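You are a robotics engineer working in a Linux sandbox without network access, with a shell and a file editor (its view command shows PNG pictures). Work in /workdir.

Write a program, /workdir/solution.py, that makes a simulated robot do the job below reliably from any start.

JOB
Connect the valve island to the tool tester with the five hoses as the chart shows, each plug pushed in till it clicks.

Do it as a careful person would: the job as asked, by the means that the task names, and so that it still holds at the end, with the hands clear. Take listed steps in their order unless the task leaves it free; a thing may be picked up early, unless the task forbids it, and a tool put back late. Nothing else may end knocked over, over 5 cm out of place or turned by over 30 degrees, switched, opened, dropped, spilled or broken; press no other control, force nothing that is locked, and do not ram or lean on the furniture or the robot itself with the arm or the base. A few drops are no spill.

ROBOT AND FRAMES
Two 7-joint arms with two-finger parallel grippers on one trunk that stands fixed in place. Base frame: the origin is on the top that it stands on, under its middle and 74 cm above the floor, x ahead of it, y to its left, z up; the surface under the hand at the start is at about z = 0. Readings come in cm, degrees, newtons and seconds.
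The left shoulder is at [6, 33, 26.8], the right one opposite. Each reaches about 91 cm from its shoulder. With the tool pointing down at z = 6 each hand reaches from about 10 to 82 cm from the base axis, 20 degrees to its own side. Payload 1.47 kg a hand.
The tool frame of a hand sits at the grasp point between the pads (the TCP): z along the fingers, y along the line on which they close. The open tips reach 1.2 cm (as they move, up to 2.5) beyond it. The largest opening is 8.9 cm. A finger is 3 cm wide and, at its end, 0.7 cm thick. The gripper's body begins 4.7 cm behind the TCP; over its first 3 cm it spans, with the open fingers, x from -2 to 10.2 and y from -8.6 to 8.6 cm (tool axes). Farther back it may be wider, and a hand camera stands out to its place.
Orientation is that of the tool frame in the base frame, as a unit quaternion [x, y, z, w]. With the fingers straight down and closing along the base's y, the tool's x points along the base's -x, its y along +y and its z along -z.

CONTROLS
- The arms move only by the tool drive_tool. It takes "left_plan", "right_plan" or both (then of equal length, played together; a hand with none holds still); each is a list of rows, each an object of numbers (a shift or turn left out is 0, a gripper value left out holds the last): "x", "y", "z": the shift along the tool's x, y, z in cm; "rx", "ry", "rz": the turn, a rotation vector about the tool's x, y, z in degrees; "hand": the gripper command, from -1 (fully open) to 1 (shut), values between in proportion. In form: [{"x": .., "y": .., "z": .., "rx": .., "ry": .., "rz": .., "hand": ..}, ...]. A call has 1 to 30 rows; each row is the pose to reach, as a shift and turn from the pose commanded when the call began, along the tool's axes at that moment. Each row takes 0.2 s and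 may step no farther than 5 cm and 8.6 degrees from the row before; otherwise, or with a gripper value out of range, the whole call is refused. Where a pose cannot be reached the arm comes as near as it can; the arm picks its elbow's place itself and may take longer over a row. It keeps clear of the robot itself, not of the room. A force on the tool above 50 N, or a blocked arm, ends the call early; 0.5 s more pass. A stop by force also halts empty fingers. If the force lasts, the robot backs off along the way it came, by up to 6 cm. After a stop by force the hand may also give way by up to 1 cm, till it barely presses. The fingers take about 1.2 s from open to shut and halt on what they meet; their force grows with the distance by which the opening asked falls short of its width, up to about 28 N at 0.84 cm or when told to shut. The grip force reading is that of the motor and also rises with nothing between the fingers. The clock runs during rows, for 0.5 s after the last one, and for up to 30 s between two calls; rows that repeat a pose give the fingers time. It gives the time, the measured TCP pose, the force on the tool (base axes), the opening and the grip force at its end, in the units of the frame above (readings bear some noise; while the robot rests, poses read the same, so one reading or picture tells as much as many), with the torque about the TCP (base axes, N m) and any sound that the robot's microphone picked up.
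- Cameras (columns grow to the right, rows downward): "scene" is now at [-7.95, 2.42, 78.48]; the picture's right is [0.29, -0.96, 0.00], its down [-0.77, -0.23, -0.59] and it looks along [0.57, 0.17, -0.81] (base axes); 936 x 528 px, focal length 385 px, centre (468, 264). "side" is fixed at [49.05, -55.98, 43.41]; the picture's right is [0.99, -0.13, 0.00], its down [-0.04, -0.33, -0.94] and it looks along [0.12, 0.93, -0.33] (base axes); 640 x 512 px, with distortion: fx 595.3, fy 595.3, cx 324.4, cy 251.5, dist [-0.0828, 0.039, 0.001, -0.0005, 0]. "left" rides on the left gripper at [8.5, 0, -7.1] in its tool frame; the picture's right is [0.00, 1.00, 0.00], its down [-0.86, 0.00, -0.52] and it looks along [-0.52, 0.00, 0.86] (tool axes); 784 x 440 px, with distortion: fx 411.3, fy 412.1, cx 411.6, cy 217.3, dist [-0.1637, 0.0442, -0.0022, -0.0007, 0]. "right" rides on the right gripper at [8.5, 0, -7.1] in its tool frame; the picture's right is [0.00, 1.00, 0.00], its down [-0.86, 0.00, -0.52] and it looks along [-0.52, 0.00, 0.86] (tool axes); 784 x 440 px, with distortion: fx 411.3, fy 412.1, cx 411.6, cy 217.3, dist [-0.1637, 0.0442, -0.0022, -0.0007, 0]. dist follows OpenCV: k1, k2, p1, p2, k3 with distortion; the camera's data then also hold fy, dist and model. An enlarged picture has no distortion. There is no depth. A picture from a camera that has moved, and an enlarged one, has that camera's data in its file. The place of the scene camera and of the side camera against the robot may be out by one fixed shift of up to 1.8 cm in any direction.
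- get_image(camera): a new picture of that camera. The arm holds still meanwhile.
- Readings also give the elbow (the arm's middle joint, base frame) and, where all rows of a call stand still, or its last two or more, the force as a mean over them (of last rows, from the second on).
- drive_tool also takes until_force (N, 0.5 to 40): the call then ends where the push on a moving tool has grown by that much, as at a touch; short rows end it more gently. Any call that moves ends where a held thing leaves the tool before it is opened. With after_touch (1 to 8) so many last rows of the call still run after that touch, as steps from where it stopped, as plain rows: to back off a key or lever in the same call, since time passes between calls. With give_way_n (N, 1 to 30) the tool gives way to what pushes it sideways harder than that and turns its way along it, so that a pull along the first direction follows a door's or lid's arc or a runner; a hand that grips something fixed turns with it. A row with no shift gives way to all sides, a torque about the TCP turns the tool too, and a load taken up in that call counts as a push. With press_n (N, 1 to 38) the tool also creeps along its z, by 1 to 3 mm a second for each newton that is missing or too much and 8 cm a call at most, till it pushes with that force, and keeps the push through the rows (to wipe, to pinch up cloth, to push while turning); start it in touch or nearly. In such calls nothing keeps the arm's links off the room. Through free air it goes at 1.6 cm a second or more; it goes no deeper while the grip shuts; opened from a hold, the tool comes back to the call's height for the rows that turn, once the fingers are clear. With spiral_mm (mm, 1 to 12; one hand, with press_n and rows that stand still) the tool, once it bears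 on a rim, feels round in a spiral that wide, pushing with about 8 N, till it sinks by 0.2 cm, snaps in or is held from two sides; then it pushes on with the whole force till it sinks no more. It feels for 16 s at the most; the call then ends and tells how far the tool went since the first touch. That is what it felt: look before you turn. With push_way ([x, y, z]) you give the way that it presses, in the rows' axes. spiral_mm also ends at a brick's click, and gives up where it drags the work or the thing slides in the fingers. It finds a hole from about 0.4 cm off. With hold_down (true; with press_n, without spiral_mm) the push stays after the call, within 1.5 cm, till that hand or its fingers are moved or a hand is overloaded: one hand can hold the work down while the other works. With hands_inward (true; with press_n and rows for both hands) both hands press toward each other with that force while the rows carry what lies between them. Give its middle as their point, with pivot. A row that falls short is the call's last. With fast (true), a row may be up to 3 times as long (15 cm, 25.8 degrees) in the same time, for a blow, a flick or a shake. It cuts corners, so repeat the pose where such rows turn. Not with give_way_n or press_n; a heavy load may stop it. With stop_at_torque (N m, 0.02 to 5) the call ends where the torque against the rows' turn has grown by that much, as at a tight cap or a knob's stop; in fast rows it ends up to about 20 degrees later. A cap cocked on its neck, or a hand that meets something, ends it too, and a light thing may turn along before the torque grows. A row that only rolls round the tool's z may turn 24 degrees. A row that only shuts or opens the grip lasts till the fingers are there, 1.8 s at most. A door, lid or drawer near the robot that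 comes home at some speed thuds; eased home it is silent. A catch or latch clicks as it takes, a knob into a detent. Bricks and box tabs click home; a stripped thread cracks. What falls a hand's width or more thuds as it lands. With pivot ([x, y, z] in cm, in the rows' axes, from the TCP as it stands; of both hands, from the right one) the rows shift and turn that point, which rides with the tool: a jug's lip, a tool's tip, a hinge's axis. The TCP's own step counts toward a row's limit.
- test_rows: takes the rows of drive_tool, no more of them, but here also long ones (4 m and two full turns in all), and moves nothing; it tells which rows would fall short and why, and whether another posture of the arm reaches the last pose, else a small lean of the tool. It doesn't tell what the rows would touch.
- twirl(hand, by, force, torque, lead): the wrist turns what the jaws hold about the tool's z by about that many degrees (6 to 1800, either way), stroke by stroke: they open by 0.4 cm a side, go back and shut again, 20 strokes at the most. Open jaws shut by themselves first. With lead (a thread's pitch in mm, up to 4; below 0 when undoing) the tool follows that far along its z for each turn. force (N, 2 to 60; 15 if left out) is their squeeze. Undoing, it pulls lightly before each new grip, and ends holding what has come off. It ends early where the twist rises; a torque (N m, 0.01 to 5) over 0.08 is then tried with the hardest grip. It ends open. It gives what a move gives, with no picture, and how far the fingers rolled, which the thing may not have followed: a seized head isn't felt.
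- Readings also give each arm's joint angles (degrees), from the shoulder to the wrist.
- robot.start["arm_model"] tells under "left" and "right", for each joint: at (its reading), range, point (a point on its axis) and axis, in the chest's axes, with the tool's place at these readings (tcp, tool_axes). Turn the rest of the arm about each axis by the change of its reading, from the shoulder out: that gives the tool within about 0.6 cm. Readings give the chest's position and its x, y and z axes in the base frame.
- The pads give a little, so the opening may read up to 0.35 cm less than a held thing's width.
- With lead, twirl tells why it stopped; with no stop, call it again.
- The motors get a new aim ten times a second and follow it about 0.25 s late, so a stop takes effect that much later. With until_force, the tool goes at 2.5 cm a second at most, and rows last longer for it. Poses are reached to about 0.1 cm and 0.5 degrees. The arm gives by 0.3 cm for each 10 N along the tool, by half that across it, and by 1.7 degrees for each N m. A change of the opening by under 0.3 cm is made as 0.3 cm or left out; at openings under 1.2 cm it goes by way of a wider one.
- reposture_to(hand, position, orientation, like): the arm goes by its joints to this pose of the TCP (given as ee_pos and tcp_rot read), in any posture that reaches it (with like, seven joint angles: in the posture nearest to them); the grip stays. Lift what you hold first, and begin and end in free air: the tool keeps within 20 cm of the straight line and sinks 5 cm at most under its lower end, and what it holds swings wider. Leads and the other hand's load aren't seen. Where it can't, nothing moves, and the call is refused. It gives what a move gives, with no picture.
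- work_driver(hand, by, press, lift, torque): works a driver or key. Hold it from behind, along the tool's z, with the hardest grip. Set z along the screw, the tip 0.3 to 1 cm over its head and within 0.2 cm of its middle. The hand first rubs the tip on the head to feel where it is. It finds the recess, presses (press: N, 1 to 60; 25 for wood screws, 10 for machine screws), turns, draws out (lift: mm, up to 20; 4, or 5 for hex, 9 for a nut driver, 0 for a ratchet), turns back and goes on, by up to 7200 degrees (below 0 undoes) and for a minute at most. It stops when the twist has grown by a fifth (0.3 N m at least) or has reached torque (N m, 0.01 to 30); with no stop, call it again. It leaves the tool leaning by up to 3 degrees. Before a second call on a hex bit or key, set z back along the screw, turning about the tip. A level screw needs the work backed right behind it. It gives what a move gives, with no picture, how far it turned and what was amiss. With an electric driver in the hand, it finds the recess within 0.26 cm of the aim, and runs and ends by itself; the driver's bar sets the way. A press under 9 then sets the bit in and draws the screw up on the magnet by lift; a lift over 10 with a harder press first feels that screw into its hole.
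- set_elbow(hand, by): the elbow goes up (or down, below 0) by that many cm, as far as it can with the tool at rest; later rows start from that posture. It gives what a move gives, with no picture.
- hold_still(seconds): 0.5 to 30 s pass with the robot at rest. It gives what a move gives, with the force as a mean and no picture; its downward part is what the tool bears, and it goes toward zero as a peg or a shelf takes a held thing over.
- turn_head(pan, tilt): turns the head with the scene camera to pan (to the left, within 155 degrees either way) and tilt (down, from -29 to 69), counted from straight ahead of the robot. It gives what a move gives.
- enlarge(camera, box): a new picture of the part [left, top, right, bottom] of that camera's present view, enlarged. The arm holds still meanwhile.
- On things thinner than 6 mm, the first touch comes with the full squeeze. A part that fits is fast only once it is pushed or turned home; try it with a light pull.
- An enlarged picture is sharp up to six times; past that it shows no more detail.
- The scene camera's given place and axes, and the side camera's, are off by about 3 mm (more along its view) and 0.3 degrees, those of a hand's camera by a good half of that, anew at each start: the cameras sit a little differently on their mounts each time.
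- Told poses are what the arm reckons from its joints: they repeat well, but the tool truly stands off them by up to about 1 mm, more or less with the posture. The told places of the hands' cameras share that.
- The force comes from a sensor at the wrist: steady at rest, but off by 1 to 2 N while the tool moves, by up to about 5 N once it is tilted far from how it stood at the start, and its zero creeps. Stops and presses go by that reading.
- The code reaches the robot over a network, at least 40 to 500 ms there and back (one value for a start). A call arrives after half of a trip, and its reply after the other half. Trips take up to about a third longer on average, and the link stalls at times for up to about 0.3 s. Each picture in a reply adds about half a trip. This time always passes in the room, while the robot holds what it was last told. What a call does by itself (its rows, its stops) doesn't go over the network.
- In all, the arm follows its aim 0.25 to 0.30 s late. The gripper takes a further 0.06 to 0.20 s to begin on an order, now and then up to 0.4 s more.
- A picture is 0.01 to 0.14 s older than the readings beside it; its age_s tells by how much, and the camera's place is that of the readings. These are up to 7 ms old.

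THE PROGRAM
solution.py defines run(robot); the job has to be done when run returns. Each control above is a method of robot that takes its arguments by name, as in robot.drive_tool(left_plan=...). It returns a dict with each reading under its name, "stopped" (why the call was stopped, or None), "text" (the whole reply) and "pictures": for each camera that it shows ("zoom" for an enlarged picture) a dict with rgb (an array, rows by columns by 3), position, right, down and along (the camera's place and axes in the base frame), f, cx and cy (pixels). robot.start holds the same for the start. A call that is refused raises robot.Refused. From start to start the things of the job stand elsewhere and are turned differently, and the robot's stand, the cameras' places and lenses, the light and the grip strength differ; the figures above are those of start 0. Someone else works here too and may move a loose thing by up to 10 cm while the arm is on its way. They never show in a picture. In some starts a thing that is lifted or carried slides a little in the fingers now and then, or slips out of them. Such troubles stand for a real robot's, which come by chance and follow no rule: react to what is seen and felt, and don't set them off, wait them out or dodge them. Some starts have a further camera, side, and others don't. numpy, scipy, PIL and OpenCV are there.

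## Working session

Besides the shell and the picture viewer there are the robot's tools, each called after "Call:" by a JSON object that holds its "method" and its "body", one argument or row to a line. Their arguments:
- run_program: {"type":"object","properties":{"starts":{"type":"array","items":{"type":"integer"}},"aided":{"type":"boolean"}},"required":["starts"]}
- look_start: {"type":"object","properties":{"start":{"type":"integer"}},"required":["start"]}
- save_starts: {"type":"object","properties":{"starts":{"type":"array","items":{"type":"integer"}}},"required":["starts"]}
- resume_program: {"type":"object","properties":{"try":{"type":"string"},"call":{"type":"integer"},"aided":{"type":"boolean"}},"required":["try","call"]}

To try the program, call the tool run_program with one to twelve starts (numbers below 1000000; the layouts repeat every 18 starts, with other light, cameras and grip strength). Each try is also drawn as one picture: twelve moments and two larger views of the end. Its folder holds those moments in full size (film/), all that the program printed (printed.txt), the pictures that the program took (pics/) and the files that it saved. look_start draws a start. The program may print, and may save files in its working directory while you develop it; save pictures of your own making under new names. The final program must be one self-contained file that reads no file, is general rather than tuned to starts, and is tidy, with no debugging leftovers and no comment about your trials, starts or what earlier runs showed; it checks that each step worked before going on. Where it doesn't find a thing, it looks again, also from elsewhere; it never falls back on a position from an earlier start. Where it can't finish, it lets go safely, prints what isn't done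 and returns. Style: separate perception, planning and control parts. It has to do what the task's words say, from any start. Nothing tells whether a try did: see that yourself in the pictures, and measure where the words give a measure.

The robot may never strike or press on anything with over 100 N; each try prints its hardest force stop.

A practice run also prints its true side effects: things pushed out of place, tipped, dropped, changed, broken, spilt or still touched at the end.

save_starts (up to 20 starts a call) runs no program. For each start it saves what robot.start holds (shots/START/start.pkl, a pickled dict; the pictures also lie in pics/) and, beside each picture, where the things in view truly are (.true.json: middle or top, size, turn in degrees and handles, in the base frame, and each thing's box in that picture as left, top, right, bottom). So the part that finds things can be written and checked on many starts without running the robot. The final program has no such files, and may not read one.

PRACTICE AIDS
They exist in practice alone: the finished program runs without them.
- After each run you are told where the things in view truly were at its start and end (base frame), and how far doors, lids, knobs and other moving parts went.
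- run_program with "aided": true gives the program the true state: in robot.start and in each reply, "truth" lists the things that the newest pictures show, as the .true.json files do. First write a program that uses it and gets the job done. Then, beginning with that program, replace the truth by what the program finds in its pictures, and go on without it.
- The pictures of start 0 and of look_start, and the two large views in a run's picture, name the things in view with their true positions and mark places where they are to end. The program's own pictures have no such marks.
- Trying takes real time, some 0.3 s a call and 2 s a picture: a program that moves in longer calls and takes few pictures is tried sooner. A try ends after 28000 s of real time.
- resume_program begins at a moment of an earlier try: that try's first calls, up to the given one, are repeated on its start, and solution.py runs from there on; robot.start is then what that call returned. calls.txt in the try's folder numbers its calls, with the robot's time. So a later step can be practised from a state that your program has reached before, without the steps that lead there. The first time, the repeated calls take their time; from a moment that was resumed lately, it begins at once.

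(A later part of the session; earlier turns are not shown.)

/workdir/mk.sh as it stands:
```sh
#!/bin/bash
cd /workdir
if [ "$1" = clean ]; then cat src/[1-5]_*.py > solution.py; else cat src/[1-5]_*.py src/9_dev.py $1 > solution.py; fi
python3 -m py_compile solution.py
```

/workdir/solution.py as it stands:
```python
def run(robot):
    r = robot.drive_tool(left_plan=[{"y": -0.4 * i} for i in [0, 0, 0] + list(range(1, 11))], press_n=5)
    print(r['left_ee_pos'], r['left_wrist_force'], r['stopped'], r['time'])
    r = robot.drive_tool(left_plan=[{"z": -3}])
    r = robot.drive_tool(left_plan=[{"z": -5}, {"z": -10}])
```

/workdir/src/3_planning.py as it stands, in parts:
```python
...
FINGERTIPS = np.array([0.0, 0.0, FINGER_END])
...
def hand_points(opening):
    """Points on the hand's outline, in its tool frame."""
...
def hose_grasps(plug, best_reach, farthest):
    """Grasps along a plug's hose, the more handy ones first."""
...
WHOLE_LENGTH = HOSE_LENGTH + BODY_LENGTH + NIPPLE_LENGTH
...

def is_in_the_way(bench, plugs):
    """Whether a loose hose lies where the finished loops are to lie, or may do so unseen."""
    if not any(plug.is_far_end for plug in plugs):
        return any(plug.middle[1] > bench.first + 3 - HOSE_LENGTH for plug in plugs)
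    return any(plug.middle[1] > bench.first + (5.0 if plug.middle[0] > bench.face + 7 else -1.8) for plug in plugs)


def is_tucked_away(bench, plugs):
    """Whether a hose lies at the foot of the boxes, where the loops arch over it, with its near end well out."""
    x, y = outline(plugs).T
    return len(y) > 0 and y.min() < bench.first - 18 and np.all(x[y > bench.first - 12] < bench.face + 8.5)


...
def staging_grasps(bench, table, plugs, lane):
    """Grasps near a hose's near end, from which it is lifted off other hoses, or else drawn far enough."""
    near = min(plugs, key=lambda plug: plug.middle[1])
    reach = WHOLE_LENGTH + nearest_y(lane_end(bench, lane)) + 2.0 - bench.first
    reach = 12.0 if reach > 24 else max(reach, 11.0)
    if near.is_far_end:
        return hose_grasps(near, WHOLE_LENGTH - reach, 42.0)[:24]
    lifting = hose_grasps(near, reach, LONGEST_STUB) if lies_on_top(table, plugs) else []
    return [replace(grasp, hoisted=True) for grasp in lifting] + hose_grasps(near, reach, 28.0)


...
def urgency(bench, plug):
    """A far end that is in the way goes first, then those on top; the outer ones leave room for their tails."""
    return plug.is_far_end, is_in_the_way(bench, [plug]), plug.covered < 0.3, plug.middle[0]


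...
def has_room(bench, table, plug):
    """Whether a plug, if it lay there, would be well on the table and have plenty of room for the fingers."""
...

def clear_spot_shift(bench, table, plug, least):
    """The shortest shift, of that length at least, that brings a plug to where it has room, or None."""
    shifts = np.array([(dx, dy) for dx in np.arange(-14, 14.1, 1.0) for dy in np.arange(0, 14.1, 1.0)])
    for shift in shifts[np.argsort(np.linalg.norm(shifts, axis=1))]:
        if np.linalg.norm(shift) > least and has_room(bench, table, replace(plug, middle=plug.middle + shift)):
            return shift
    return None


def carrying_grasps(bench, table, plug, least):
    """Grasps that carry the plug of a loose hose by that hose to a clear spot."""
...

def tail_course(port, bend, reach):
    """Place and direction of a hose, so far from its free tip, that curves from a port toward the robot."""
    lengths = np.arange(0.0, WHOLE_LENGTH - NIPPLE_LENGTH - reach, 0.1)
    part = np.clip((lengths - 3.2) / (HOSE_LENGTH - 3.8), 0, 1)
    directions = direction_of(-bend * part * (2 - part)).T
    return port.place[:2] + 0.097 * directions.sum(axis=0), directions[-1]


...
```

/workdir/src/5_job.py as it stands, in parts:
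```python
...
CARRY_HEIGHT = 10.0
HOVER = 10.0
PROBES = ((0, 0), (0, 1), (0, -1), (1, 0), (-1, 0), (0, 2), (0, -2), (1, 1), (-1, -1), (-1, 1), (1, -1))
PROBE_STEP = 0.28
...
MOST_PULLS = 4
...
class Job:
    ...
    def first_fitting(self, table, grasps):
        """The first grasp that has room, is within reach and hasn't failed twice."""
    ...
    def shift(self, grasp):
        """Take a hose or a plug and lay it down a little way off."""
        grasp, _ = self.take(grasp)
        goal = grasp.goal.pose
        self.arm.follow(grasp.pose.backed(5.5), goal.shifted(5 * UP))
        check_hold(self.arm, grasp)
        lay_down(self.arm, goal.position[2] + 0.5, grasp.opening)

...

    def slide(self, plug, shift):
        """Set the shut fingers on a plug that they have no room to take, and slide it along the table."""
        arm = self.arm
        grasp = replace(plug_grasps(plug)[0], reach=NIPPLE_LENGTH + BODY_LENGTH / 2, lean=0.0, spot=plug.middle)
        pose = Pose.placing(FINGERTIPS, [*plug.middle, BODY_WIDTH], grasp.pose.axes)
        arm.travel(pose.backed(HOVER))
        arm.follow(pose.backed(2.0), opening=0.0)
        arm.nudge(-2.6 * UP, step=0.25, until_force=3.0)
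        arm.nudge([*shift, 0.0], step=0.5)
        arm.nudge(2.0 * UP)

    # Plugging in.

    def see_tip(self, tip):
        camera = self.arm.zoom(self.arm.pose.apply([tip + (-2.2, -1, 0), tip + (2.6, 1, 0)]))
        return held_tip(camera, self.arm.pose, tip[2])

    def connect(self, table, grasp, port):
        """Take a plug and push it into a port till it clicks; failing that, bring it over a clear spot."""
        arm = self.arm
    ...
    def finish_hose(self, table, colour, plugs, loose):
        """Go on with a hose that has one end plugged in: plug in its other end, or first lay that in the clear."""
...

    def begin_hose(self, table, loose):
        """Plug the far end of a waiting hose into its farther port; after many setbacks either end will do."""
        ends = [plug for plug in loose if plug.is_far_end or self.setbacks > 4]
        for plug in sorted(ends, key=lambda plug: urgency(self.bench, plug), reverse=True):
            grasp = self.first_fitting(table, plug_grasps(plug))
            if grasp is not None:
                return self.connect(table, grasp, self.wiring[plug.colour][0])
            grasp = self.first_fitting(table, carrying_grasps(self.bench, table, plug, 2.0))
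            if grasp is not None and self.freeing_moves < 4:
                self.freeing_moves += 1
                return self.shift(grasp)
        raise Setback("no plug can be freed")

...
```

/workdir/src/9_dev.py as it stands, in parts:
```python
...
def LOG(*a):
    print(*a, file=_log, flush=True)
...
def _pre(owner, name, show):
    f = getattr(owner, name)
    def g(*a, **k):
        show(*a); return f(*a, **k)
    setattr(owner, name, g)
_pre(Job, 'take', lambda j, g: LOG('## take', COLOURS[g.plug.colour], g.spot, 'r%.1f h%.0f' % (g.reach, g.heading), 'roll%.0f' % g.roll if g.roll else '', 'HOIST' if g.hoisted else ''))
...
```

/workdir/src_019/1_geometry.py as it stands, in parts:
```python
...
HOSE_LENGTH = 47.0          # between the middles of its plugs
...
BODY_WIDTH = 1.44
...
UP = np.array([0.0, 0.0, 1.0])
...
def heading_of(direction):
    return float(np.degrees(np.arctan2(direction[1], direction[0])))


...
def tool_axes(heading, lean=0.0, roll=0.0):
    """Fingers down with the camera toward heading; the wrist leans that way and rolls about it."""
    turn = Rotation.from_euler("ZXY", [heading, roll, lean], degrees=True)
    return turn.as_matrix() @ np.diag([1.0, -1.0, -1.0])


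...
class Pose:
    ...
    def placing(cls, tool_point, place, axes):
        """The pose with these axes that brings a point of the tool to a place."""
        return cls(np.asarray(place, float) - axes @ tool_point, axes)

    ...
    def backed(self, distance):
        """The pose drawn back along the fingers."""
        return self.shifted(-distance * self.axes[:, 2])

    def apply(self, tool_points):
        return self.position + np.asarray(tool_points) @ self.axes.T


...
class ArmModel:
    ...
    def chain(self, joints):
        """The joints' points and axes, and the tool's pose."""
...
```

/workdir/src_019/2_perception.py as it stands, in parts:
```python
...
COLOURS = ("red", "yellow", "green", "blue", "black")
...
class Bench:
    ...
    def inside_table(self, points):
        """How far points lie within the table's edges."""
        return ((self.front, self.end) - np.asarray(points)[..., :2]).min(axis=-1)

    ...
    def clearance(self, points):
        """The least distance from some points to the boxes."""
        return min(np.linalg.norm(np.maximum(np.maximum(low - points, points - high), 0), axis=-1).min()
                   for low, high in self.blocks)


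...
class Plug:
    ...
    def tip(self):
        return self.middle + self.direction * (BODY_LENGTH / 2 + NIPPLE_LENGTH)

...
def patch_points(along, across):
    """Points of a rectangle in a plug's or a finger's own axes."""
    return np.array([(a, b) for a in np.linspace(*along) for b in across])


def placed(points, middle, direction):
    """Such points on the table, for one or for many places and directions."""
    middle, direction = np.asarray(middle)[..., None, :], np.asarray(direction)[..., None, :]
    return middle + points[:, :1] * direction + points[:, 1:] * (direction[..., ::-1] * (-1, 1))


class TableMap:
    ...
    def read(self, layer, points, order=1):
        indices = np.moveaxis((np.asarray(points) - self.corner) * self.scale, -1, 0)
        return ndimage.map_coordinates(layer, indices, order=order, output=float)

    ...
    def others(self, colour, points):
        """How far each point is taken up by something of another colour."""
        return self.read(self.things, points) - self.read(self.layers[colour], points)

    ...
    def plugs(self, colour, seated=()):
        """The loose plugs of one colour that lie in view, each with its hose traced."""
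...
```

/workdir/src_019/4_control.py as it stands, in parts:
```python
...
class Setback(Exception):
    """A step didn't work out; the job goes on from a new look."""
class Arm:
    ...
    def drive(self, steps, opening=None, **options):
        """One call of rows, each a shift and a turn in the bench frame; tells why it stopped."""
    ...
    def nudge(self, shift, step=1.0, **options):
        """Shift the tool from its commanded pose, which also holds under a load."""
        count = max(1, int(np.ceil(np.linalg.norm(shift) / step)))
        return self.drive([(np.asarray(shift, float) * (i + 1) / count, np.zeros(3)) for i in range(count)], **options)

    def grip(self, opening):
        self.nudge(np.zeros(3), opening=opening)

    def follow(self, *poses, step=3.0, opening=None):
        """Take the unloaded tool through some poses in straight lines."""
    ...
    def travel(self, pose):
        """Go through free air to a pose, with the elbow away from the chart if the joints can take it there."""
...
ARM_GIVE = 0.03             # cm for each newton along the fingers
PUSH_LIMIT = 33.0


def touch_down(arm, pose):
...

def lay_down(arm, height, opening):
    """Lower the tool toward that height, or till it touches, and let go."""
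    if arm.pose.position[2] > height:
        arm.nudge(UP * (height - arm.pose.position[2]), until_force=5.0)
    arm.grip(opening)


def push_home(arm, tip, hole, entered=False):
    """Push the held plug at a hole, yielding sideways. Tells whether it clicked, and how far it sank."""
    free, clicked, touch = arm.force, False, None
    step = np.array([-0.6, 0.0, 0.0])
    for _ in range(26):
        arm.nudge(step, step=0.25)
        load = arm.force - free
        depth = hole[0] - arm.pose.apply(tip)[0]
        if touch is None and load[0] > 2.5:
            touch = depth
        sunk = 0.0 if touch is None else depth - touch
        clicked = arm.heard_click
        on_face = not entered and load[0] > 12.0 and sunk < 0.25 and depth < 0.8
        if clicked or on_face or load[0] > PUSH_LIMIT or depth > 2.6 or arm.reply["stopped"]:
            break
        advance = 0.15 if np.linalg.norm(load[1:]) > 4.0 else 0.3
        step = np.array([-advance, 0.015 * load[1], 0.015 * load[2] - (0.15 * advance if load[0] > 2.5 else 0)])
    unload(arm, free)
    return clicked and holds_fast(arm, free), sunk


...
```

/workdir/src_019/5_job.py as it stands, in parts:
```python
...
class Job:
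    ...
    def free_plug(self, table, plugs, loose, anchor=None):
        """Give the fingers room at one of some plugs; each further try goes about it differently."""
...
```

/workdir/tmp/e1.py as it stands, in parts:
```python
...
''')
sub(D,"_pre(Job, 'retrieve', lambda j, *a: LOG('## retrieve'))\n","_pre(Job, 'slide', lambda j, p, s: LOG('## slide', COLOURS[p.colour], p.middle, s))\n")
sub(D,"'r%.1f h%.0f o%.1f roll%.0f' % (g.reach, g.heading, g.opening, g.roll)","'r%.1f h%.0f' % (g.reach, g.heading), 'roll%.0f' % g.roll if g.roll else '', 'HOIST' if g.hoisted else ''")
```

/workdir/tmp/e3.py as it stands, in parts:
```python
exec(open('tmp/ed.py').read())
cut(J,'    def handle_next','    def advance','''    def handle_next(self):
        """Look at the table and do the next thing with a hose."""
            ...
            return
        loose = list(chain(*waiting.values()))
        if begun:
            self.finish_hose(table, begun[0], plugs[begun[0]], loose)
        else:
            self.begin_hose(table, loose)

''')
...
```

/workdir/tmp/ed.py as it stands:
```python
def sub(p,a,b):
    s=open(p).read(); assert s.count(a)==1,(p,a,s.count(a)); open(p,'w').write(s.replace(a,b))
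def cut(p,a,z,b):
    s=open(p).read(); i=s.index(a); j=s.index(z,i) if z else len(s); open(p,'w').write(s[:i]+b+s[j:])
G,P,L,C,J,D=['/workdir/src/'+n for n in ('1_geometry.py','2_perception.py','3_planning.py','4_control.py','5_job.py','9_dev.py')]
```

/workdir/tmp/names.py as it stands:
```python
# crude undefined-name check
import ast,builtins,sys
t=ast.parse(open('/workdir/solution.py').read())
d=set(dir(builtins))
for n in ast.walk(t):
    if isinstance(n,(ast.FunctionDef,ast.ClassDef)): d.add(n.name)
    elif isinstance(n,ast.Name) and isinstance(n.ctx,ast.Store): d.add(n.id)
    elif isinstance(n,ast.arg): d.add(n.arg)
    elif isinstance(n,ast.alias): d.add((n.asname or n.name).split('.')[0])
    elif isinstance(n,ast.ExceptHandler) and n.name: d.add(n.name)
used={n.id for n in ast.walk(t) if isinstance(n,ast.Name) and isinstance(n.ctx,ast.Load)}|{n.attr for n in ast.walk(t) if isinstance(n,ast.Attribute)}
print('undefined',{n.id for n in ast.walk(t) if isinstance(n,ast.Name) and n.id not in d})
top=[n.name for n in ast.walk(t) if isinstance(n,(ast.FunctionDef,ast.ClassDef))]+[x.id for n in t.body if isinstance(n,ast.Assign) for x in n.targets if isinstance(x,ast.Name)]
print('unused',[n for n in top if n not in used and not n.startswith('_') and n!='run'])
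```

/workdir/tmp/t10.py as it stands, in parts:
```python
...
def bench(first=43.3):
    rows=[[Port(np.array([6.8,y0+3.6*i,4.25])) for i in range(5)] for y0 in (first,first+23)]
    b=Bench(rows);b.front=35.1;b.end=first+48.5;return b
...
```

```bash
cd /workdir && cat > tmp/e4.py <<'E'
exec(open('tmp/ed.py').read())
cut(C,'def lay_down','def push_home','''def lay_down(arm, height, opening):
    """Lower the tool toward that height, or till it touches, and let go; a springy hose needs a wide opening."""
    if arm.pose.position[2] > height:
        arm.nudge(UP * (height - arm.pose.position[2]), until_force=5.0)
    arm.grip(opening)
    arm.nudge(1.2 * UP)
    arm.grip(4.2)


def slide_forward(arm, plug):
    """Set the shut fingers on a plug that they have no room to take, and draw it out toward its tip."""
    pose = Pose.placing(FINGERTIPS, [*(plug.middle - 0.5 * plug.direction), BODY_WIDTH],
                        tool_axes(heading_of(-plug.direction)))
    arm.travel(pose.backed(HOVER))
    arm.follow(pose.backed(2.0), opening=0.0)
    if not arm.nudge(-2.5 * UP, step=0.25, until_force=3.0):
        raise Setback("the fingers missed the plug")
    arm.drive([(np.r_[way * plug.direction, 0.0], np.zeros(3)) for way in np.arange(-1.0, 6.1, 0.5).clip(0)], press_n=5)


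''')
sub(J,'HOVER = 10.0\n','')
sub(C,'PUSH_LIMIT = 33.0\n','PUSH_LIMIT = 33.0\nHOVER = 10.0\n')
cut(J,'    def slide(self','    # Plugging in.','')
cut(J,'    def begin_hose','    def handle_next','''    def free_plug(self, table, plug):
        """Give the fingers room at a loose hose's plug; from then on that hose is no longer drawn aside."""
        self.pulls[plug.colour] = MOST_PULLS
        self.freeing_moves += 1
        grasp = self.first_fitting(table, carrying_grasps(self.bench, table, plug, 1.0 + self.freeing_moves % 4))
        if grasp is None:
            slide_forward(self.arm, plug)
        else:
            self.shift(grasp)

    def begin_hose(self, table, waiting):
        """Plug the far end of the next hose into its farther port; when that keeps failing, any plug will do."""
        stuck = self.setbacks > 3 or self.freeing_moves > 4
        ends = [plug for found in waiting.values() for plug in found if self.setbacks > 6 or plug is far_end(found)]
        ends.sort(key=lambda plug: urgency(self.bench, plug), reverse=True)
        if not ends:
            raise Setback("no loose plug is in view")
        grasp = self.first_fitting(table, chain(*map(plug_grasps, ends if stuck else ends[:1])))
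        if grasp is None:
            self.free_plug(table, ends[self.freeing_moves // 5 % len(ends)])
        else:
            self.connect(table, grasp, self.wiring[grasp.plug.colour][0])

''')
sub(J,'''        loose = list(chain(*waiting.values()))
        if begun:
            self.finish_hose(table, begun[0], plugs[begun[0]], loose)
        else:
            self.begin_hose(table, loose)
''','''        if begun:
            self.finish_hose(table, begun[0], plugs[begun[0]], list(chain(*waiting.values())))
        else:
            self.begin_hose(table, waiting)
''')
cut(L,'def is_in_the_way','def is_tucked_away','''def far_end(plugs):
    """Of a loose hose's plugs, the one that lies farther from the robot and points away from it, or None."""
    return max((plug for plug in plugs if plug.is_far_end), key=lambda plug: plug.middle[1], default=None)


def is_in_the_way(bench, plugs):
    """Whether a loose hose lies where the finished loops are to lie, or may do so unseen."""
    unseen = HOSE_LENGTH - 3 if far_end(plugs) is None else 0.0
    return any(plug.middle[1] + unseen > bench.first - 0.6 for plug in plugs)


''')
sub(L,"return hose_grasps(near, WHOLE_LENGTH - reach, 42.0)[:24]","return hose_grasps(near, max(min(WHOLE_LENGTH - reach, near.middle[1] - 18), 26.0), 42.0)[:30]")
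sub(D,"_pre(Job, 'slide', lambda j, p, s: LOG('## slide', COLOURS[p.colour], p.middle, s))","_pre(globals(), 'slide_forward', lambda a, p: LOG('## slide', COLOURS[p.colour], p.middle))")
sub(D,'''    f = getattr(owner, name)
    def g(*a, **k):
        show(*a); return f(*a, **k)
    setattr(owner, name, g)''','''    f = owner[name] if isinstance(owner, dict) else getattr(owner, name)
    def g(*a, **k):
        show(*a); return f(*a, **k)
    if isinstance(owner, dict): owner[name] = g
    else: setattr(owner, name, g)''')
E
python3 tmp/e4.py; ./mk.sh; python3 tmp/names.py; sed -n '/^def staging_grasps/,/^def staging_path/p' src/3_planning.py; grep -n -B2 -A3 "REFUSED" runs/020_start17/log.txt | cut -c1-160
```

```text
undefined set()
unused []
def staging_grasps(bench, table, plugs, lane):
    """Grasps near a hose's near end, from which it is lifted off other hoses, or else drawn far enough."""
    near = min(plugs, key=lambda plug: plug.middle[1])
    reach = WHOLE_LENGTH + nearest_y(lane_end(bench, lane)) + 2.0 - bench.first
    reach = 12.0 if reach > 24 else max(reach, 11.0)
    if near.is_far_end:
        return hose_grasps(near, max(min(WHOLE_LENGTH - reach, near.middle[1] - 18), 26.0), 42.0)[:30]
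    lifting = hose_grasps(near, reach, LONGEST_STUB) if lies_on_top(table, plugs) else []
    return [replace(grasp, hoisted=True) for grasp in lifting] + hose_grasps(near, reach, 28.0)


def staging_path(bench, grasp, lane, obstacle):
87-64 91.1 travel<glide<draw_aside p [20.01 20.85 28.06] h93 F [-0.35 -0.21 -0.3 ] w 0.56 q [152, 44, -119, 121, 38, 85, 69]
88-65 92.2 travel<glide<draw_aside p [20.17 17.4  24.29] h93 F [-0.35  0.21 -0.4 ] w 0.56 q [159, 39, -114, 125, 36, 76, 76]
89:66 REFUSED reposture_to travel<glide<draw_aside it found no way there; nothing moved
90-67 93.5 follow<travel<glide p [20.36 13.92 20.44] h93 F [ 0.14 -0.28 -0.6 ] w 0.56 q [158, 40, -107, 127, 40, 72, 79]
91-68 94.7 travel<glide<draw_aside p [20.45 11.67 16.15] h93 F [ 0.14 -0.28 -0.5 ] w 0.56 q [161, 25, -99, 130, 29, 57, 91]
92-69 96.0 travel<glide<draw_aside p [20.56  9.33 11.82] h93 F [-0.14  0.14 -0.5 ] w 0.56 q [147, 15, -79, 132, 20, 46, 102]
```

```bash
cd /workdir && cat > tmp/e5.py <<'E'
exec(open('tmp/ed.py').read())
cut(L,'def clear_spot_shift','def tail_course','''def clear_spot_shift(bench, table, plug, least, farthest_back=0.0):
    """The handiest shift, of that length at least, that brings a plug to where it has room, or None."""
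    shifts = np.array([(dx, dy) for dx in np.arange(-14, 14.1) for dy in np.arange(-farthest_back, 14.1)])
    for shift in sorted(shifts, key=lambda shift: np.linalg.norm(shift) - min(shift[1], 0)):
        if np.linalg.norm(shift) > least and has_room(bench, table, replace(plug, middle=plug.middle + shift)):
            return shift
    return None


def carrying_grasps(bench, table, plug, least):
    """Grasps that carry a loose hose's plug to a clear spot. Pushed back, a hose bulges: not near the edge."""
    shift = clear_spot_shift(bench, table, plug, least, 8.0 if bench.inside_table(plug.hose).min() > 9 else 0.0)
    if shift is None:
        return []
    return [replace(grasp, shift=shift) for grasp in hose_grasps(plug, 8.0, 22.0)
            if shift[0] <= 0 or bench.inside_table(grasp.spot + shift) > 5.0]


def sliding_poses(bench, table, plug):
    """Where the shut fingers begin and end a stroke that draws a plug out toward its tip, or None."""
    axes = tool_axes(heading_of(-plug.direction))
    poses = [Pose.placing(FINGERTIPS, [*(plug.middle + way * plug.direction), BODY_WIDTH], axes) for way in (-0.5, 5.5)]
    bare = table.others(plug.colour, placed(patch_points((-1.3, 1.3, 9), (-0.3, 0.3)), plug.middle, plug.direction))
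    clear = all(bench.clearance(pose.apply(hand_points(0.0))) > 0.5 and bench.inside_table(pose.position) > 2
                for pose in poses)
    return poses if clear and bare.max() < 0.5 else None


''')
cut(C,'def slide_forward','def push_home','''def slide(arm, start, end):
    """Set the shut fingers on a plug that they have no room to take, and draw it along the table."""
    arm.travel(start.backed(HOVER))
    arm.follow(start.backed(2.0), opening=0.0)
    if not arm.nudge(-2.5 * UP, step=0.25, until_force=3.0):
        raise Setback("the fingers missed the plug")
    arm.drive([(part * (end.position - start.position), np.zeros(3)) for part in np.linspace(-0.2, 1, 15).clip(0)],
              press_n=5.0)


''')
sub(J,'''        if grasp is None:
            slide_forward(self.arm, plug)
        else:
            self.shift(grasp)
''','''        stroke = sliding_poses(self.bench, table, plug)
        if grasp is not None:
            self.shift(grasp)
        elif stroke is not None:
            slide(self.arm, *stroke)
        else:
            raise Setback("no plug can be freed")
''')
sub(D,"_pre(globals(), 'slide_forward', lambda a, p: LOG('## slide', COLOURS[p.colour], p.middle))","_pre(globals(), 'slide', lambda a, p, q: LOG('## slide', p.position))")
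sub(L,"return hose_grasps(near, max(min(WHOLE_LENGTH - reach, near.middle[1] - 18), 26.0), 42.0)[:30]","return hose_grasps(near, np.clip(near.middle[1] - 18, 26.0, WHOLE_LENGTH - reach), 42.0)[:30]")
E
python3 tmp/e5.py; ./mk.sh; python3 tmp/names.py
```

```text
undefined set()
unused []
```

```bash
cd /workdir && ls && wc -l src/*.py solution.py && python3 tmp/names.py && cat mk.sh && cat tmp/g.sh
```

```text
__pycache__
mk.sh
pics
runs
shots
solution.py
src
src_019
start0
tmp
   199 src/1_geometry.py
   476 src/2_perception.py
   370 src/3_planning.py
   236 src/4_control.py
   398 src/5_job.py
    75 src/9_dev.py
  1754 solution.py
  3508 total
undefined set()
unused []
#!/bin/bash
cd /workdir
if [ "$1" = clean ]; then cat src/[1-5]_*.py > solution.py; else cat src/[1-5]_*.py src/9_dev.py $1 > solution.py; fi
python3 -m py_compile solution.py
#!/bin/bash
for r in "$@"; do echo "== $r"; grep -E '^##|^   (SETB|lanes|again|held|pushed|edges|port)|REFUS|Error' runs/$r/log.txt | cut -c1-140 | sed -E 's/(\.[0-9]{2})[0-9]{6,}/\1/g; s/np.float64//g; s/^   port ([0-9]) .*/   port\1/; s/^   again/   ag/; s/^   held tip/   ht/; s/^   pushed/   pu/; s/\[ +/[/g; s/ +\]/]/g; s/([0-9.]) +/\1 /g' | awk '/^   (ag|ht|pu)/{printf "%s",substr($0,3);next}{printf "\n%s",$0}' | awk '/^   port/{p=$1;next}{print p" "$0;p=""}'; echo; done
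```

```bash
cd /workdir && cat src/5_job.py
```

```text
# ----------------------------------------------------------------------------------------------
# The job
# ----------------------------------------------------------------------------------------------

SEARCH_HEADING = -45.0      # the bench lies across the robot's left front
SEARCH_STATIONS = ((29, 52), (30, 68), (29, 60), (29, 42), (35, 50), (24, 52), (26, 74), (35, 66))
CHART_VIEWS = ((14, -10, 36, 70, -10), (16, -20, 38, 70, -25), (15, -2, 32, 76, -2), (12, -6, 42, 62, -8))
SURVEY_SHIFTS = ((0, 0, 0), (-2, 7, -3), (1, -9, 0), (-1, 14, 2), (2, -16, -4))
PARKED = np.array([-110.0, -15.0, 0.0, 95.0, 0.0, 100.0])    # the idle arm, drawn in and turned aside
TRAVEL_HEIGHT = 14.0
CARRY_HEIGHT = 10.0
PROBES = ((0, 0), (0, 1), (0, -1), (1, 0), (-1, 0), (0, 2), (0, -2), (1, 1), (-1, -1), (-1, 1), (1, -1))
PROBE_STEP = 0.28
INSERT_AXES = tool_axes(0.0, PLUG_LEAN)
HELD_TIP = np.array([-3.5, 0.0, 2.6])       # where a well-held plug's tip is in the tool frame
NIPPLE_BULGE = 0.2          # how far the nipple's outline shows beyond its tip
SEATED_GAP = 0.3
INSPECTION_VIEWS = (((10, 0, 22), 36), ((6, -5, 24), 26))
MOST_PULLS = 4
MOST_STEPS = 90
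MOST_SETBACKS_IN_A_ROW = 12


class Job:
    def __init__(self, robot):
        self.robot = robot
        frame = turn_about_z(SEARCH_HEADING)
        self.arm, self.idle_arm = Arm(robot, "left", frame), Arm(robot, "right", frame)
        self.bench = None
        self.wiring = {}
        self.connected = set()      # the ports that have their plug
        self.seated = set()         # those whose plug is known to be home
        self.lanes = {}
        self.pulls = Counter()      # how often each hose has been drawn aside
        self.aim_error = np.zeros(3)
        self.setbacks = 0
        self.failed_spots = []
        self.freeing_moves = 0

    # Getting to know the bench.

    def make_room(self):
        """Swing the right arm aside and bring the left one over the bench."""
        model = self.idle_arm.model
        for shoulder in np.linspace(model.home[0], PARKED[0], 4):
            joints = np.r_[shoulder, PARKED[1:], model.home[6]]
            self.idle_arm.reposture(model.chain(joints)[2], joints)
        self.arm.rise(46.0, opening=FULL_OPENING)
        self.arm.travel(Pose(np.array([20.0, 50.0, 44.0]), tool_axes(0.0)))

    def search_ports(self):
        """Look along the bench till both rows of ports are found; the same pictures set the camera true."""
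        arm, rows, cameras = self.arm, [], []
        arm.mount_error = np.zeros(3)
        for x, y in SEARCH_STATIONS:
            for place, tilt in (((x - 7, y, 24), 42), ((x, y, 19), 62)):
                arm.travel(Pose.viewing(place, tilt))
                cameras.append(arm.look())
            row = find_port_row(cameras[-2:], np.arange(x - 30, x - 15, 0.4), np.arange(y - 20, y + 20, 0.12),
                                np.arange(0.5, 9, 0.12), rows)
            if row is not None:
                rows.append(row)
            if len(rows) == 2:
                arm.mount_error = mount_error(cameras, arm.pose)
                return sorted(rows, key=lambda row: row[0, 1])
        raise Setback("the ports weren't found")

    def measure_ports(self, row):
        """Take a close look at a row of ports: their places and their labels."""
        middle = row.mean(axis=0)
        corners = [row[0] + (0, -2.6, -2), row[-1] + (0, 2.6, -2), row[0] + (0, -2.6, 4), row[-1] + (0, 2.6, 4)]
        for heading in (0.0, -12.0, -24.0, -36.0):
            # Both views have the same axes, so an error in the camera's mount shifts all ports alike.
            poses = [Pose.viewing(middle + turn_about_z(heading) @ offset, 59, heading)
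                     for offset in ((12.5, 0, 16.0), (16.0, 0, 11.0))]
            if any(self.arm.posture(pose.shifted([1.0, 1.0, 0])) is None for pose in poses):
                continue
            cameras = []
            for pose in poses:
                self.arm.travel(pose)
                cameras.append(self.arm.zoom(corners))
            places = refine_port_row(cameras, row)
            if places is not None:
                pitch = places[1, 1] - places[0, 1]
                return [Port(place, port_label(cameras[1], place, pitch)) for place in places]
        raise Setback("a row of ports couldn't be measured")

    def read_wiring(self):
        middle = np.array([self.bench.face, (self.bench.first + self.bench.last) / 2, 0.0])
        lines = {}
        for *offset, tilt, heading in CHART_VIEWS:
            self.arm.travel(Pose.viewing(middle + offset, tilt, heading))
            seen = read_chart(self.arm.look(past_fingers=True), middle + (-20, -3, 18))
            lines.update({colour: labels for colour, labels in seen.items() if is_legible(labels, self.bench.ports)})
            wiring = match_chart(lines, self.bench.ports) if len(lines) == HOSE_COUNT else None
            if wiring:
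                return wiring
        raise Setback("the chart couldn't be read")

    def learn_bench(self):
        self.make_room()
        rows = [self.measure_ports(row) for row in self.search_ports()[::-1]][::-1]
        self.bench = Bench(rows)
        self.wiring = self.read_wiring()

    # Looking at the hoses.

    def survey(self):
        """Look down on the table, from another place after a setback: its map, and the loose plugs by colour."""
        arm, bench = self.arm, self.bench
        arm.rise(TRAVEL_HEIGHT, opening=2.4 if abs(arm.width - 2.4) > 0.8 else None)
        place = np.array([bench.face + 23, bench.first + (3 if self.connected else 12), 50.0])
        place += SURVEY_SHIFTS[self.setbacks % len(SURVEY_SHIFTS)]
        arm.travel(Pose.viewing(place, 21))
        camera = arm.look()
        if np.isinf(bench.front):
            bench.front, bench.end = table_edges(camera, bench)
        table = TableMap(camera, bench, (bench.face - 6, place[1] - 46), (42, 96), 10)
        plugs = {}
        for colour, ports in self.wiring.items():
            seated = [table.seated_plug(colour, port) for port in ports if port in self.connected]
            if len(seated) < 2:
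                plugs[colour] = table.plugs(colour, seated)
        return table, plugs

    def inspect(self, ports):
        """Look down on some ports of a row: how far their plugs stand off their seats, for those that show."""
        colours = {port: colour for colour, pair in self.wiring.items() for port in pair}
        middle, gaps = np.mean([port.place for port in ports], axis=0), {}
        self.arm.rise(TRAVEL_HEIGHT + 4, opening=2.4)
        for offset, tilt in INSPECTION_VIEWS:
            self.arm.travel(Pose.viewing(middle + offset, tilt))
            camera = self.arm.zoom([ports[0].place + (-1, -6, 0), ports[-1].place + (8, 6, 0)])
            for port in ports:
                gap = plug_gap(camera, port, colours[port], white_of(camera.rgb))
                if gap is not None:
                    gaps[port] = min(gap, gaps.get(port, gap))
            if all(gaps.get(port, np.inf) < SEATED_GAP for port in ports):
                break
        return gaps

    def look_again(self, grasp):
        """From close above a grasp, that grasp as the thing now lies."""
        self.arm.travel(grasp.pose.backed(HOVER))
        table = TableMap(self.arm.look(), self.bench, grasp.spot - 9, (18, 18), 22)
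        for new in grasps_near(table, grasp):
            if grasp_fits(self.bench, table, new, caution=0.0):
                return new
        raise Setback(f"the {COLOURS[grasp.plug.colour]} hose doesn't lie as it did")

    # Handling the hoses.

    def first_fitting(self, table, grasps):
        """The first grasp that has room, is within reach and hasn't failed twice."""
        for grasp in grasps:
            failures = sum(np.linalg.norm(grasp.spot - spot) < 1.2 for spot in self.failed_spots)
            poses = grasp.pose, grasp.pose.backed(HOVER), grasp.goal.pose
            if (failures < 2 and grasp_fits(self.bench, table, grasp)
                    and all(self.arm.posture(pose) is not None for pose in poses)):
                return grasp
        return None

    def take(self, grasp):
        """Take hold of a plug or a hose; tells the grasp as it was made and the table's height."""
        self.failed_spots.append(grasp.spot)
        grasp = self.look_again(grasp)
        self.arm.follow(grasp.pose.backed(7.5), opening=grasp.opening)
        table_height = touch_down(self.arm, grasp.pose) - grasp.pose.position[2]
        close_on(self.arm, grasp)
        return grasp, table_height

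    def shift(self, grasp):
        """Take a hose or a plug and lay it down a little way off."""
        grasp, _ = self.take(grasp)
        goal = grasp.goal.pose
        self.arm.follow(grasp.pose.backed(5.5), goal.shifted(5 * UP))
        check_hold(self.arm, grasp)
        lay_down(self.arm, goal.position[2] + 0.5, grasp.opening)

    def draw_aside(self, grasp):
        """Take a hose and draw it into its lane."""
        grasp, _ = self.take(grasp)
        self.pulls[grasp.plug.colour] += 1
        other_base = self.idle_arm.model.points[0] @ self.arm.frame
        self.arm.follow(grasp.pose.backed(5.0))
        self.arm.glide(*staging_path(self.bench, grasp, self.lanes[grasp.plug.colour], other_base))
        check_hold(self.arm, grasp)
        lay_down(self.arm, grasp.pose.position[2] + 0.5, grasp.opening)

    def stage_one(self, table, waiting):
        """Bring one of the hoses that are in the way into its lane, or first off the boxes; tells if it could."""
        bench, lanes = self.bench, self.lanes
        order = sorted(waiting, key=lambda colour: staging_cost(colour, lanes[colour], waiting, bench))
        grasps = chain(*(staging_grasps(bench, table, waiting[colour], lanes[colour]) for colour in order),
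                       *(wall_grasps(bench, waiting[colour]) for colour in order))
        grasp = self.first_fitting(table, grasps)
        if grasp is None:
            return False
        if any(grasp.shift) and grasp.plug.is_far_end:
            self.shift(grasp)
        else:
            self.draw_aside(grasp)
        return True

    # Plugging in.

    def see_tip(self, tip):
        camera = self.arm.zoom(self.arm.pose.apply([tip + (-2.2, -1, 0), tip + (2.6, 1, 0)]))
        return held_tip(camera, self.arm.pose, tip[2])

    def connect(self, table, grasp, port):
        """Take a plug and push it into a port till it clicks; failing that, bring it over a clear spot."""
        arm = self.arm
        grasp, table_height = self.take(grasp)
        tip = (np.r_[grasp.plug.tip, table_height + BODY_WIDTH / 2] - arm.pose.position) @ arm.pose.axes * (1, 0, 1)
        first_seen = self.see_tip(tip)
        if first_seen is None or abs(first_seen - tip[0] + NIPPLE_BULGE) > 0.4:
            first_seen = tip[0] - NIPPLE_BULGE
        lifted = arm.pose.shifted(UP * (CARRY_HEIGHT - arm.pose.position[2]))
        path = [lifted] + carry_path(self.bench, lifted, Pose.placing(tip, port.place + (1.0, 0, 0), INSERT_AXES))
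        arm.follow(lifted)
        for pose in path[1:]:
            check_hold(arm, grasp)
            arm.travel(pose)
        if not self.insert(grasp, port, tip, first_seen):
            arm.follow(path[-1])
            arm.travel(path[-2])
            held = Plug(grasp.plug.colour, path[-2].position[:2], -direction_of(heading_of(path[-2].axes[:, 0])))
            shift = clear_spot_shift(self.bench, table, held, 0.0)
            if shift is not None:
                arm.follow(path[-2].shifted([*shift, 0.0]))
            raise Setback("a plug didn't go in")
        arm.grip(2.3)
        self.connected.add(port)
        self.freeing_moves = 0
        if port not in self.seated:
            self.settle([port])

    def insert(self, grasp, port, tip, first_seen):
        """Feel for the hole with the held plug, and push it home. Tells whether it is in the hole."""
        arm = self.arm
        for probe in PROBES:
            check_hold(arm, grasp)
            seen = self.see_tip(tip)
            slide = 0.0 if seen is None else seen - first_seen
            if abs(slide) > (0.5 if self.setbacks < 2 else 1.3):
                break
            now = slid_tip(tip, slide)
            aim = port.place + self.aim_error + PROBE_STEP * np.r_[0, probe]
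            standoff = 0.7 + 0.6 * abs(slide)
            arm.follow(Pose.placing(now, aim + (standoff + 0.6, 0, 0), INSERT_AXES), step=2.0)
            arm.follow(Pose.placing(now, aim + (standoff, 0, 0), INSERT_AXES))
            seated, sunk = push_home(arm, now, aim)
            if seated:
                self.seated.add(port)
                if abs(slide) < 0.25:
                    self.aim_error = (self.aim_error + arm.pose.apply(now) + (NIPPLE_LENGTH, 0, 0) - port.place) / 2
            if seated or sunk > 0.45:
                return True
            arm.nudge([max(aim[0] + standoff + 0.6 - arm.pose.apply(now)[0], 0.1), 0, 0])
        return False

    def reseat(self, port, gap):
        """Take a plug that sits only part way in its port, and push it home."""
        arm, hole = self.arm, port.place + self.aim_error
        pose = Pose.placing(HELD_TIP + (-0.2, 0, 0), hole + (gap - NIPPLE_LENGTH, 0, 0), INSERT_AXES)
        arm.travel(pose.backed(HOVER))
        arm.follow(pose.backed(3.0), opening=2.4)
        if arm.nudge(3.0 * INSERT_AXES[:, 2], step=0.4, until_force=5.0):
            raise Setback("the fingers came down on something")
        arm.grip(0.0)
        if arm.width > 1.2 and push_home(arm, HELD_TIP, hole, entered=True)[0]:
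            self.seated.add(port)
        arm.grip(2.3)

    def settle(self, ports):
        """See which ports of a row have their plugs home, and push on those that are only part way in."""
        gaps = self.inspect(ports)
        self.connected -= set(ports) - set(gaps)
        self.seated = (self.seated - set(ports)) | {port for port, gap in gaps.items() if gap < SEATED_GAP}
        for port, gap in gaps.items():
            if port not in self.seated:
                self.reseat(port, gap)

    # The order of work.

    def finish_hose(self, table, colour, plugs, loose):
        """Go on with a hose that has one end plugged in: plug in its other end, or first lay that in the clear."""
        anchor, port = sorted(self.wiring[colour], key=lambda port: port not in self.connected)
        if not plugs and self.setbacks == 0:
            raise Setback(f"the {COLOURS[colour]} hose's free end is out of sight")
        grasp = self.first_fitting(table, plug_grasps(plugs[0]) if plugs else [])
        if grasp is not None:
            return self.connect(table, grasp, port)
        seated = table.seated_plug(colour, anchor)
        table.trace(seated)
        ways = [tail_grasps(self.bench, table, seated, plugs, anchor),
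                clearing_grasps(self.bench, plugs[0], loose) if plugs else []]
        grasp = self.first_fitting(table, chain(*(ways[::-1] if self.freeing_moves % 3 == 2 else ways)))
        if grasp is None:
            raise Setback(f"the {COLOURS[colour]} hose's free end can't be reached")
        self.freeing_moves += 1
        self.shift(grasp)

    def free_plug(self, table, plug):
        """Give the fingers room at a loose hose's plug; from then on that hose is no longer drawn aside."""
        self.pulls[plug.colour] = MOST_PULLS
        self.freeing_moves += 1
        grasp = self.first_fitting(table, carrying_grasps(self.bench, table, plug, 1.0 + self.freeing_moves % 4))
        stroke = sliding_poses(self.bench, table, plug)
        if grasp is not None:
            self.shift(grasp)
        elif stroke is not None:
            slide(self.arm, *stroke)
        else:
            raise Setback("no plug can be freed")

    def begin_hose(self, table, waiting):
        """Plug the far end of the next hose into its farther port; when that keeps failing, any plug will do."""
        stuck = self.setbacks > 3 or self.freeing_moves > 4
        ends = [plug for found in waiting.values() for plug in found if self.setbacks > 6 or plug is far_end(found)]
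        ends.sort(key=lambda plug: urgency(self.bench, plug), reverse=True)
        if not ends:
            raise Setback("no loose plug is in view")
        grasp = self.first_fitting(table, chain(*map(plug_grasps, ends if stuck else ends[:1])))
        if grasp is None:
            self.free_plug(table, ends[self.freeing_moves // 5 % len(ends)])
        else:
            self.connect(table, grasp, self.wiring[grasp.plug.colour][0])

    def handle_next(self):
        """Look at the table and do the next thing with a hose."""
        bench = self.bench
        table, plugs = self.survey()
        if len(plugs) == 1 or not self.lanes:
            self.lanes = plan_lanes(bench, plugs)
        begun = [colour for colour in plugs if self.connected & set(self.wiring[colour])]
        waiting = {colour: found for colour, found in plugs.items() if colour not in begun
                   and not (is_innermost(bench, self.lanes[colour]) and is_tucked_away(bench, found))}
        in_the_way = {colour: found for colour, found in waiting.items()
                      if self.pulls[colour] < MOST_PULLS and is_in_the_way(bench, found)}
        if self.setbacks <= MOST_SETBACKS_IN_A_ROW / 2 and self.stage_one(table, in_the_way):
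            return
        if begun:
            self.finish_hose(table, begun[0], plugs[begun[0]], list(chain(*waiting.values())))
        else:
            self.begin_hose(table, waiting)

    def advance(self):
        """Do the next step of the job; tells whether all is done and checked."""
        if not self.wiring:
            self.learn_bench()
        elif len(self.connected) < len(self.bench.ports):
            self.handle_next()
        else:
            for row in self.bench.rows:
                self.settle(row)
            if self.connected - self.seated:
                raise Setback("a plug won't go home")
            return len(self.seated) == len(self.bench.ports)
        return False

    def let_go(self):
        """Lay down whatever the fingers hold, and lift the hand clear."""
        with suppress(Setback, self.robot.Refused):
            if self.arm.holds_something and self.arm.pose.position[0] > self.bench.face + 5:
                lay_down(self.arm, FINGER_END + 1.5, 2.4)
            else:
                self.arm.grip(2.4)
            self.arm.rise(TRAVEL_HEIGHT + 6)

    def work(self):
        """Do the job; tells what kept it from being finished, or None."""
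        trouble = "it took too many steps"
        for _ in range(MOST_STEPS):
            try:
                if self.advance():
                    trouble = None
                    break
                self.setbacks, self.failed_spots = 0, []
            except (Setback, self.robot.Refused) as setback:
                self.let_go()
                self.setbacks += 1
                if self.setbacks == MOST_SETBACKS_IN_A_ROW:
                    trouble = str(setback)
                    break
        self.let_go()
        return trouble


def run(robot):
    job = Job(robot)
    trouble = job.work()
    if trouble is None:
        print("All five hoses are connected as the chart shows.")
    else:
        left = [COLOURS[colour] for colour, ports in job.wiring.items() if set(ports) - job.seated]
        print(f"Not done ({trouble}). Hoses not connected at both ends: {', '.join(left) or 'all'}.")
```

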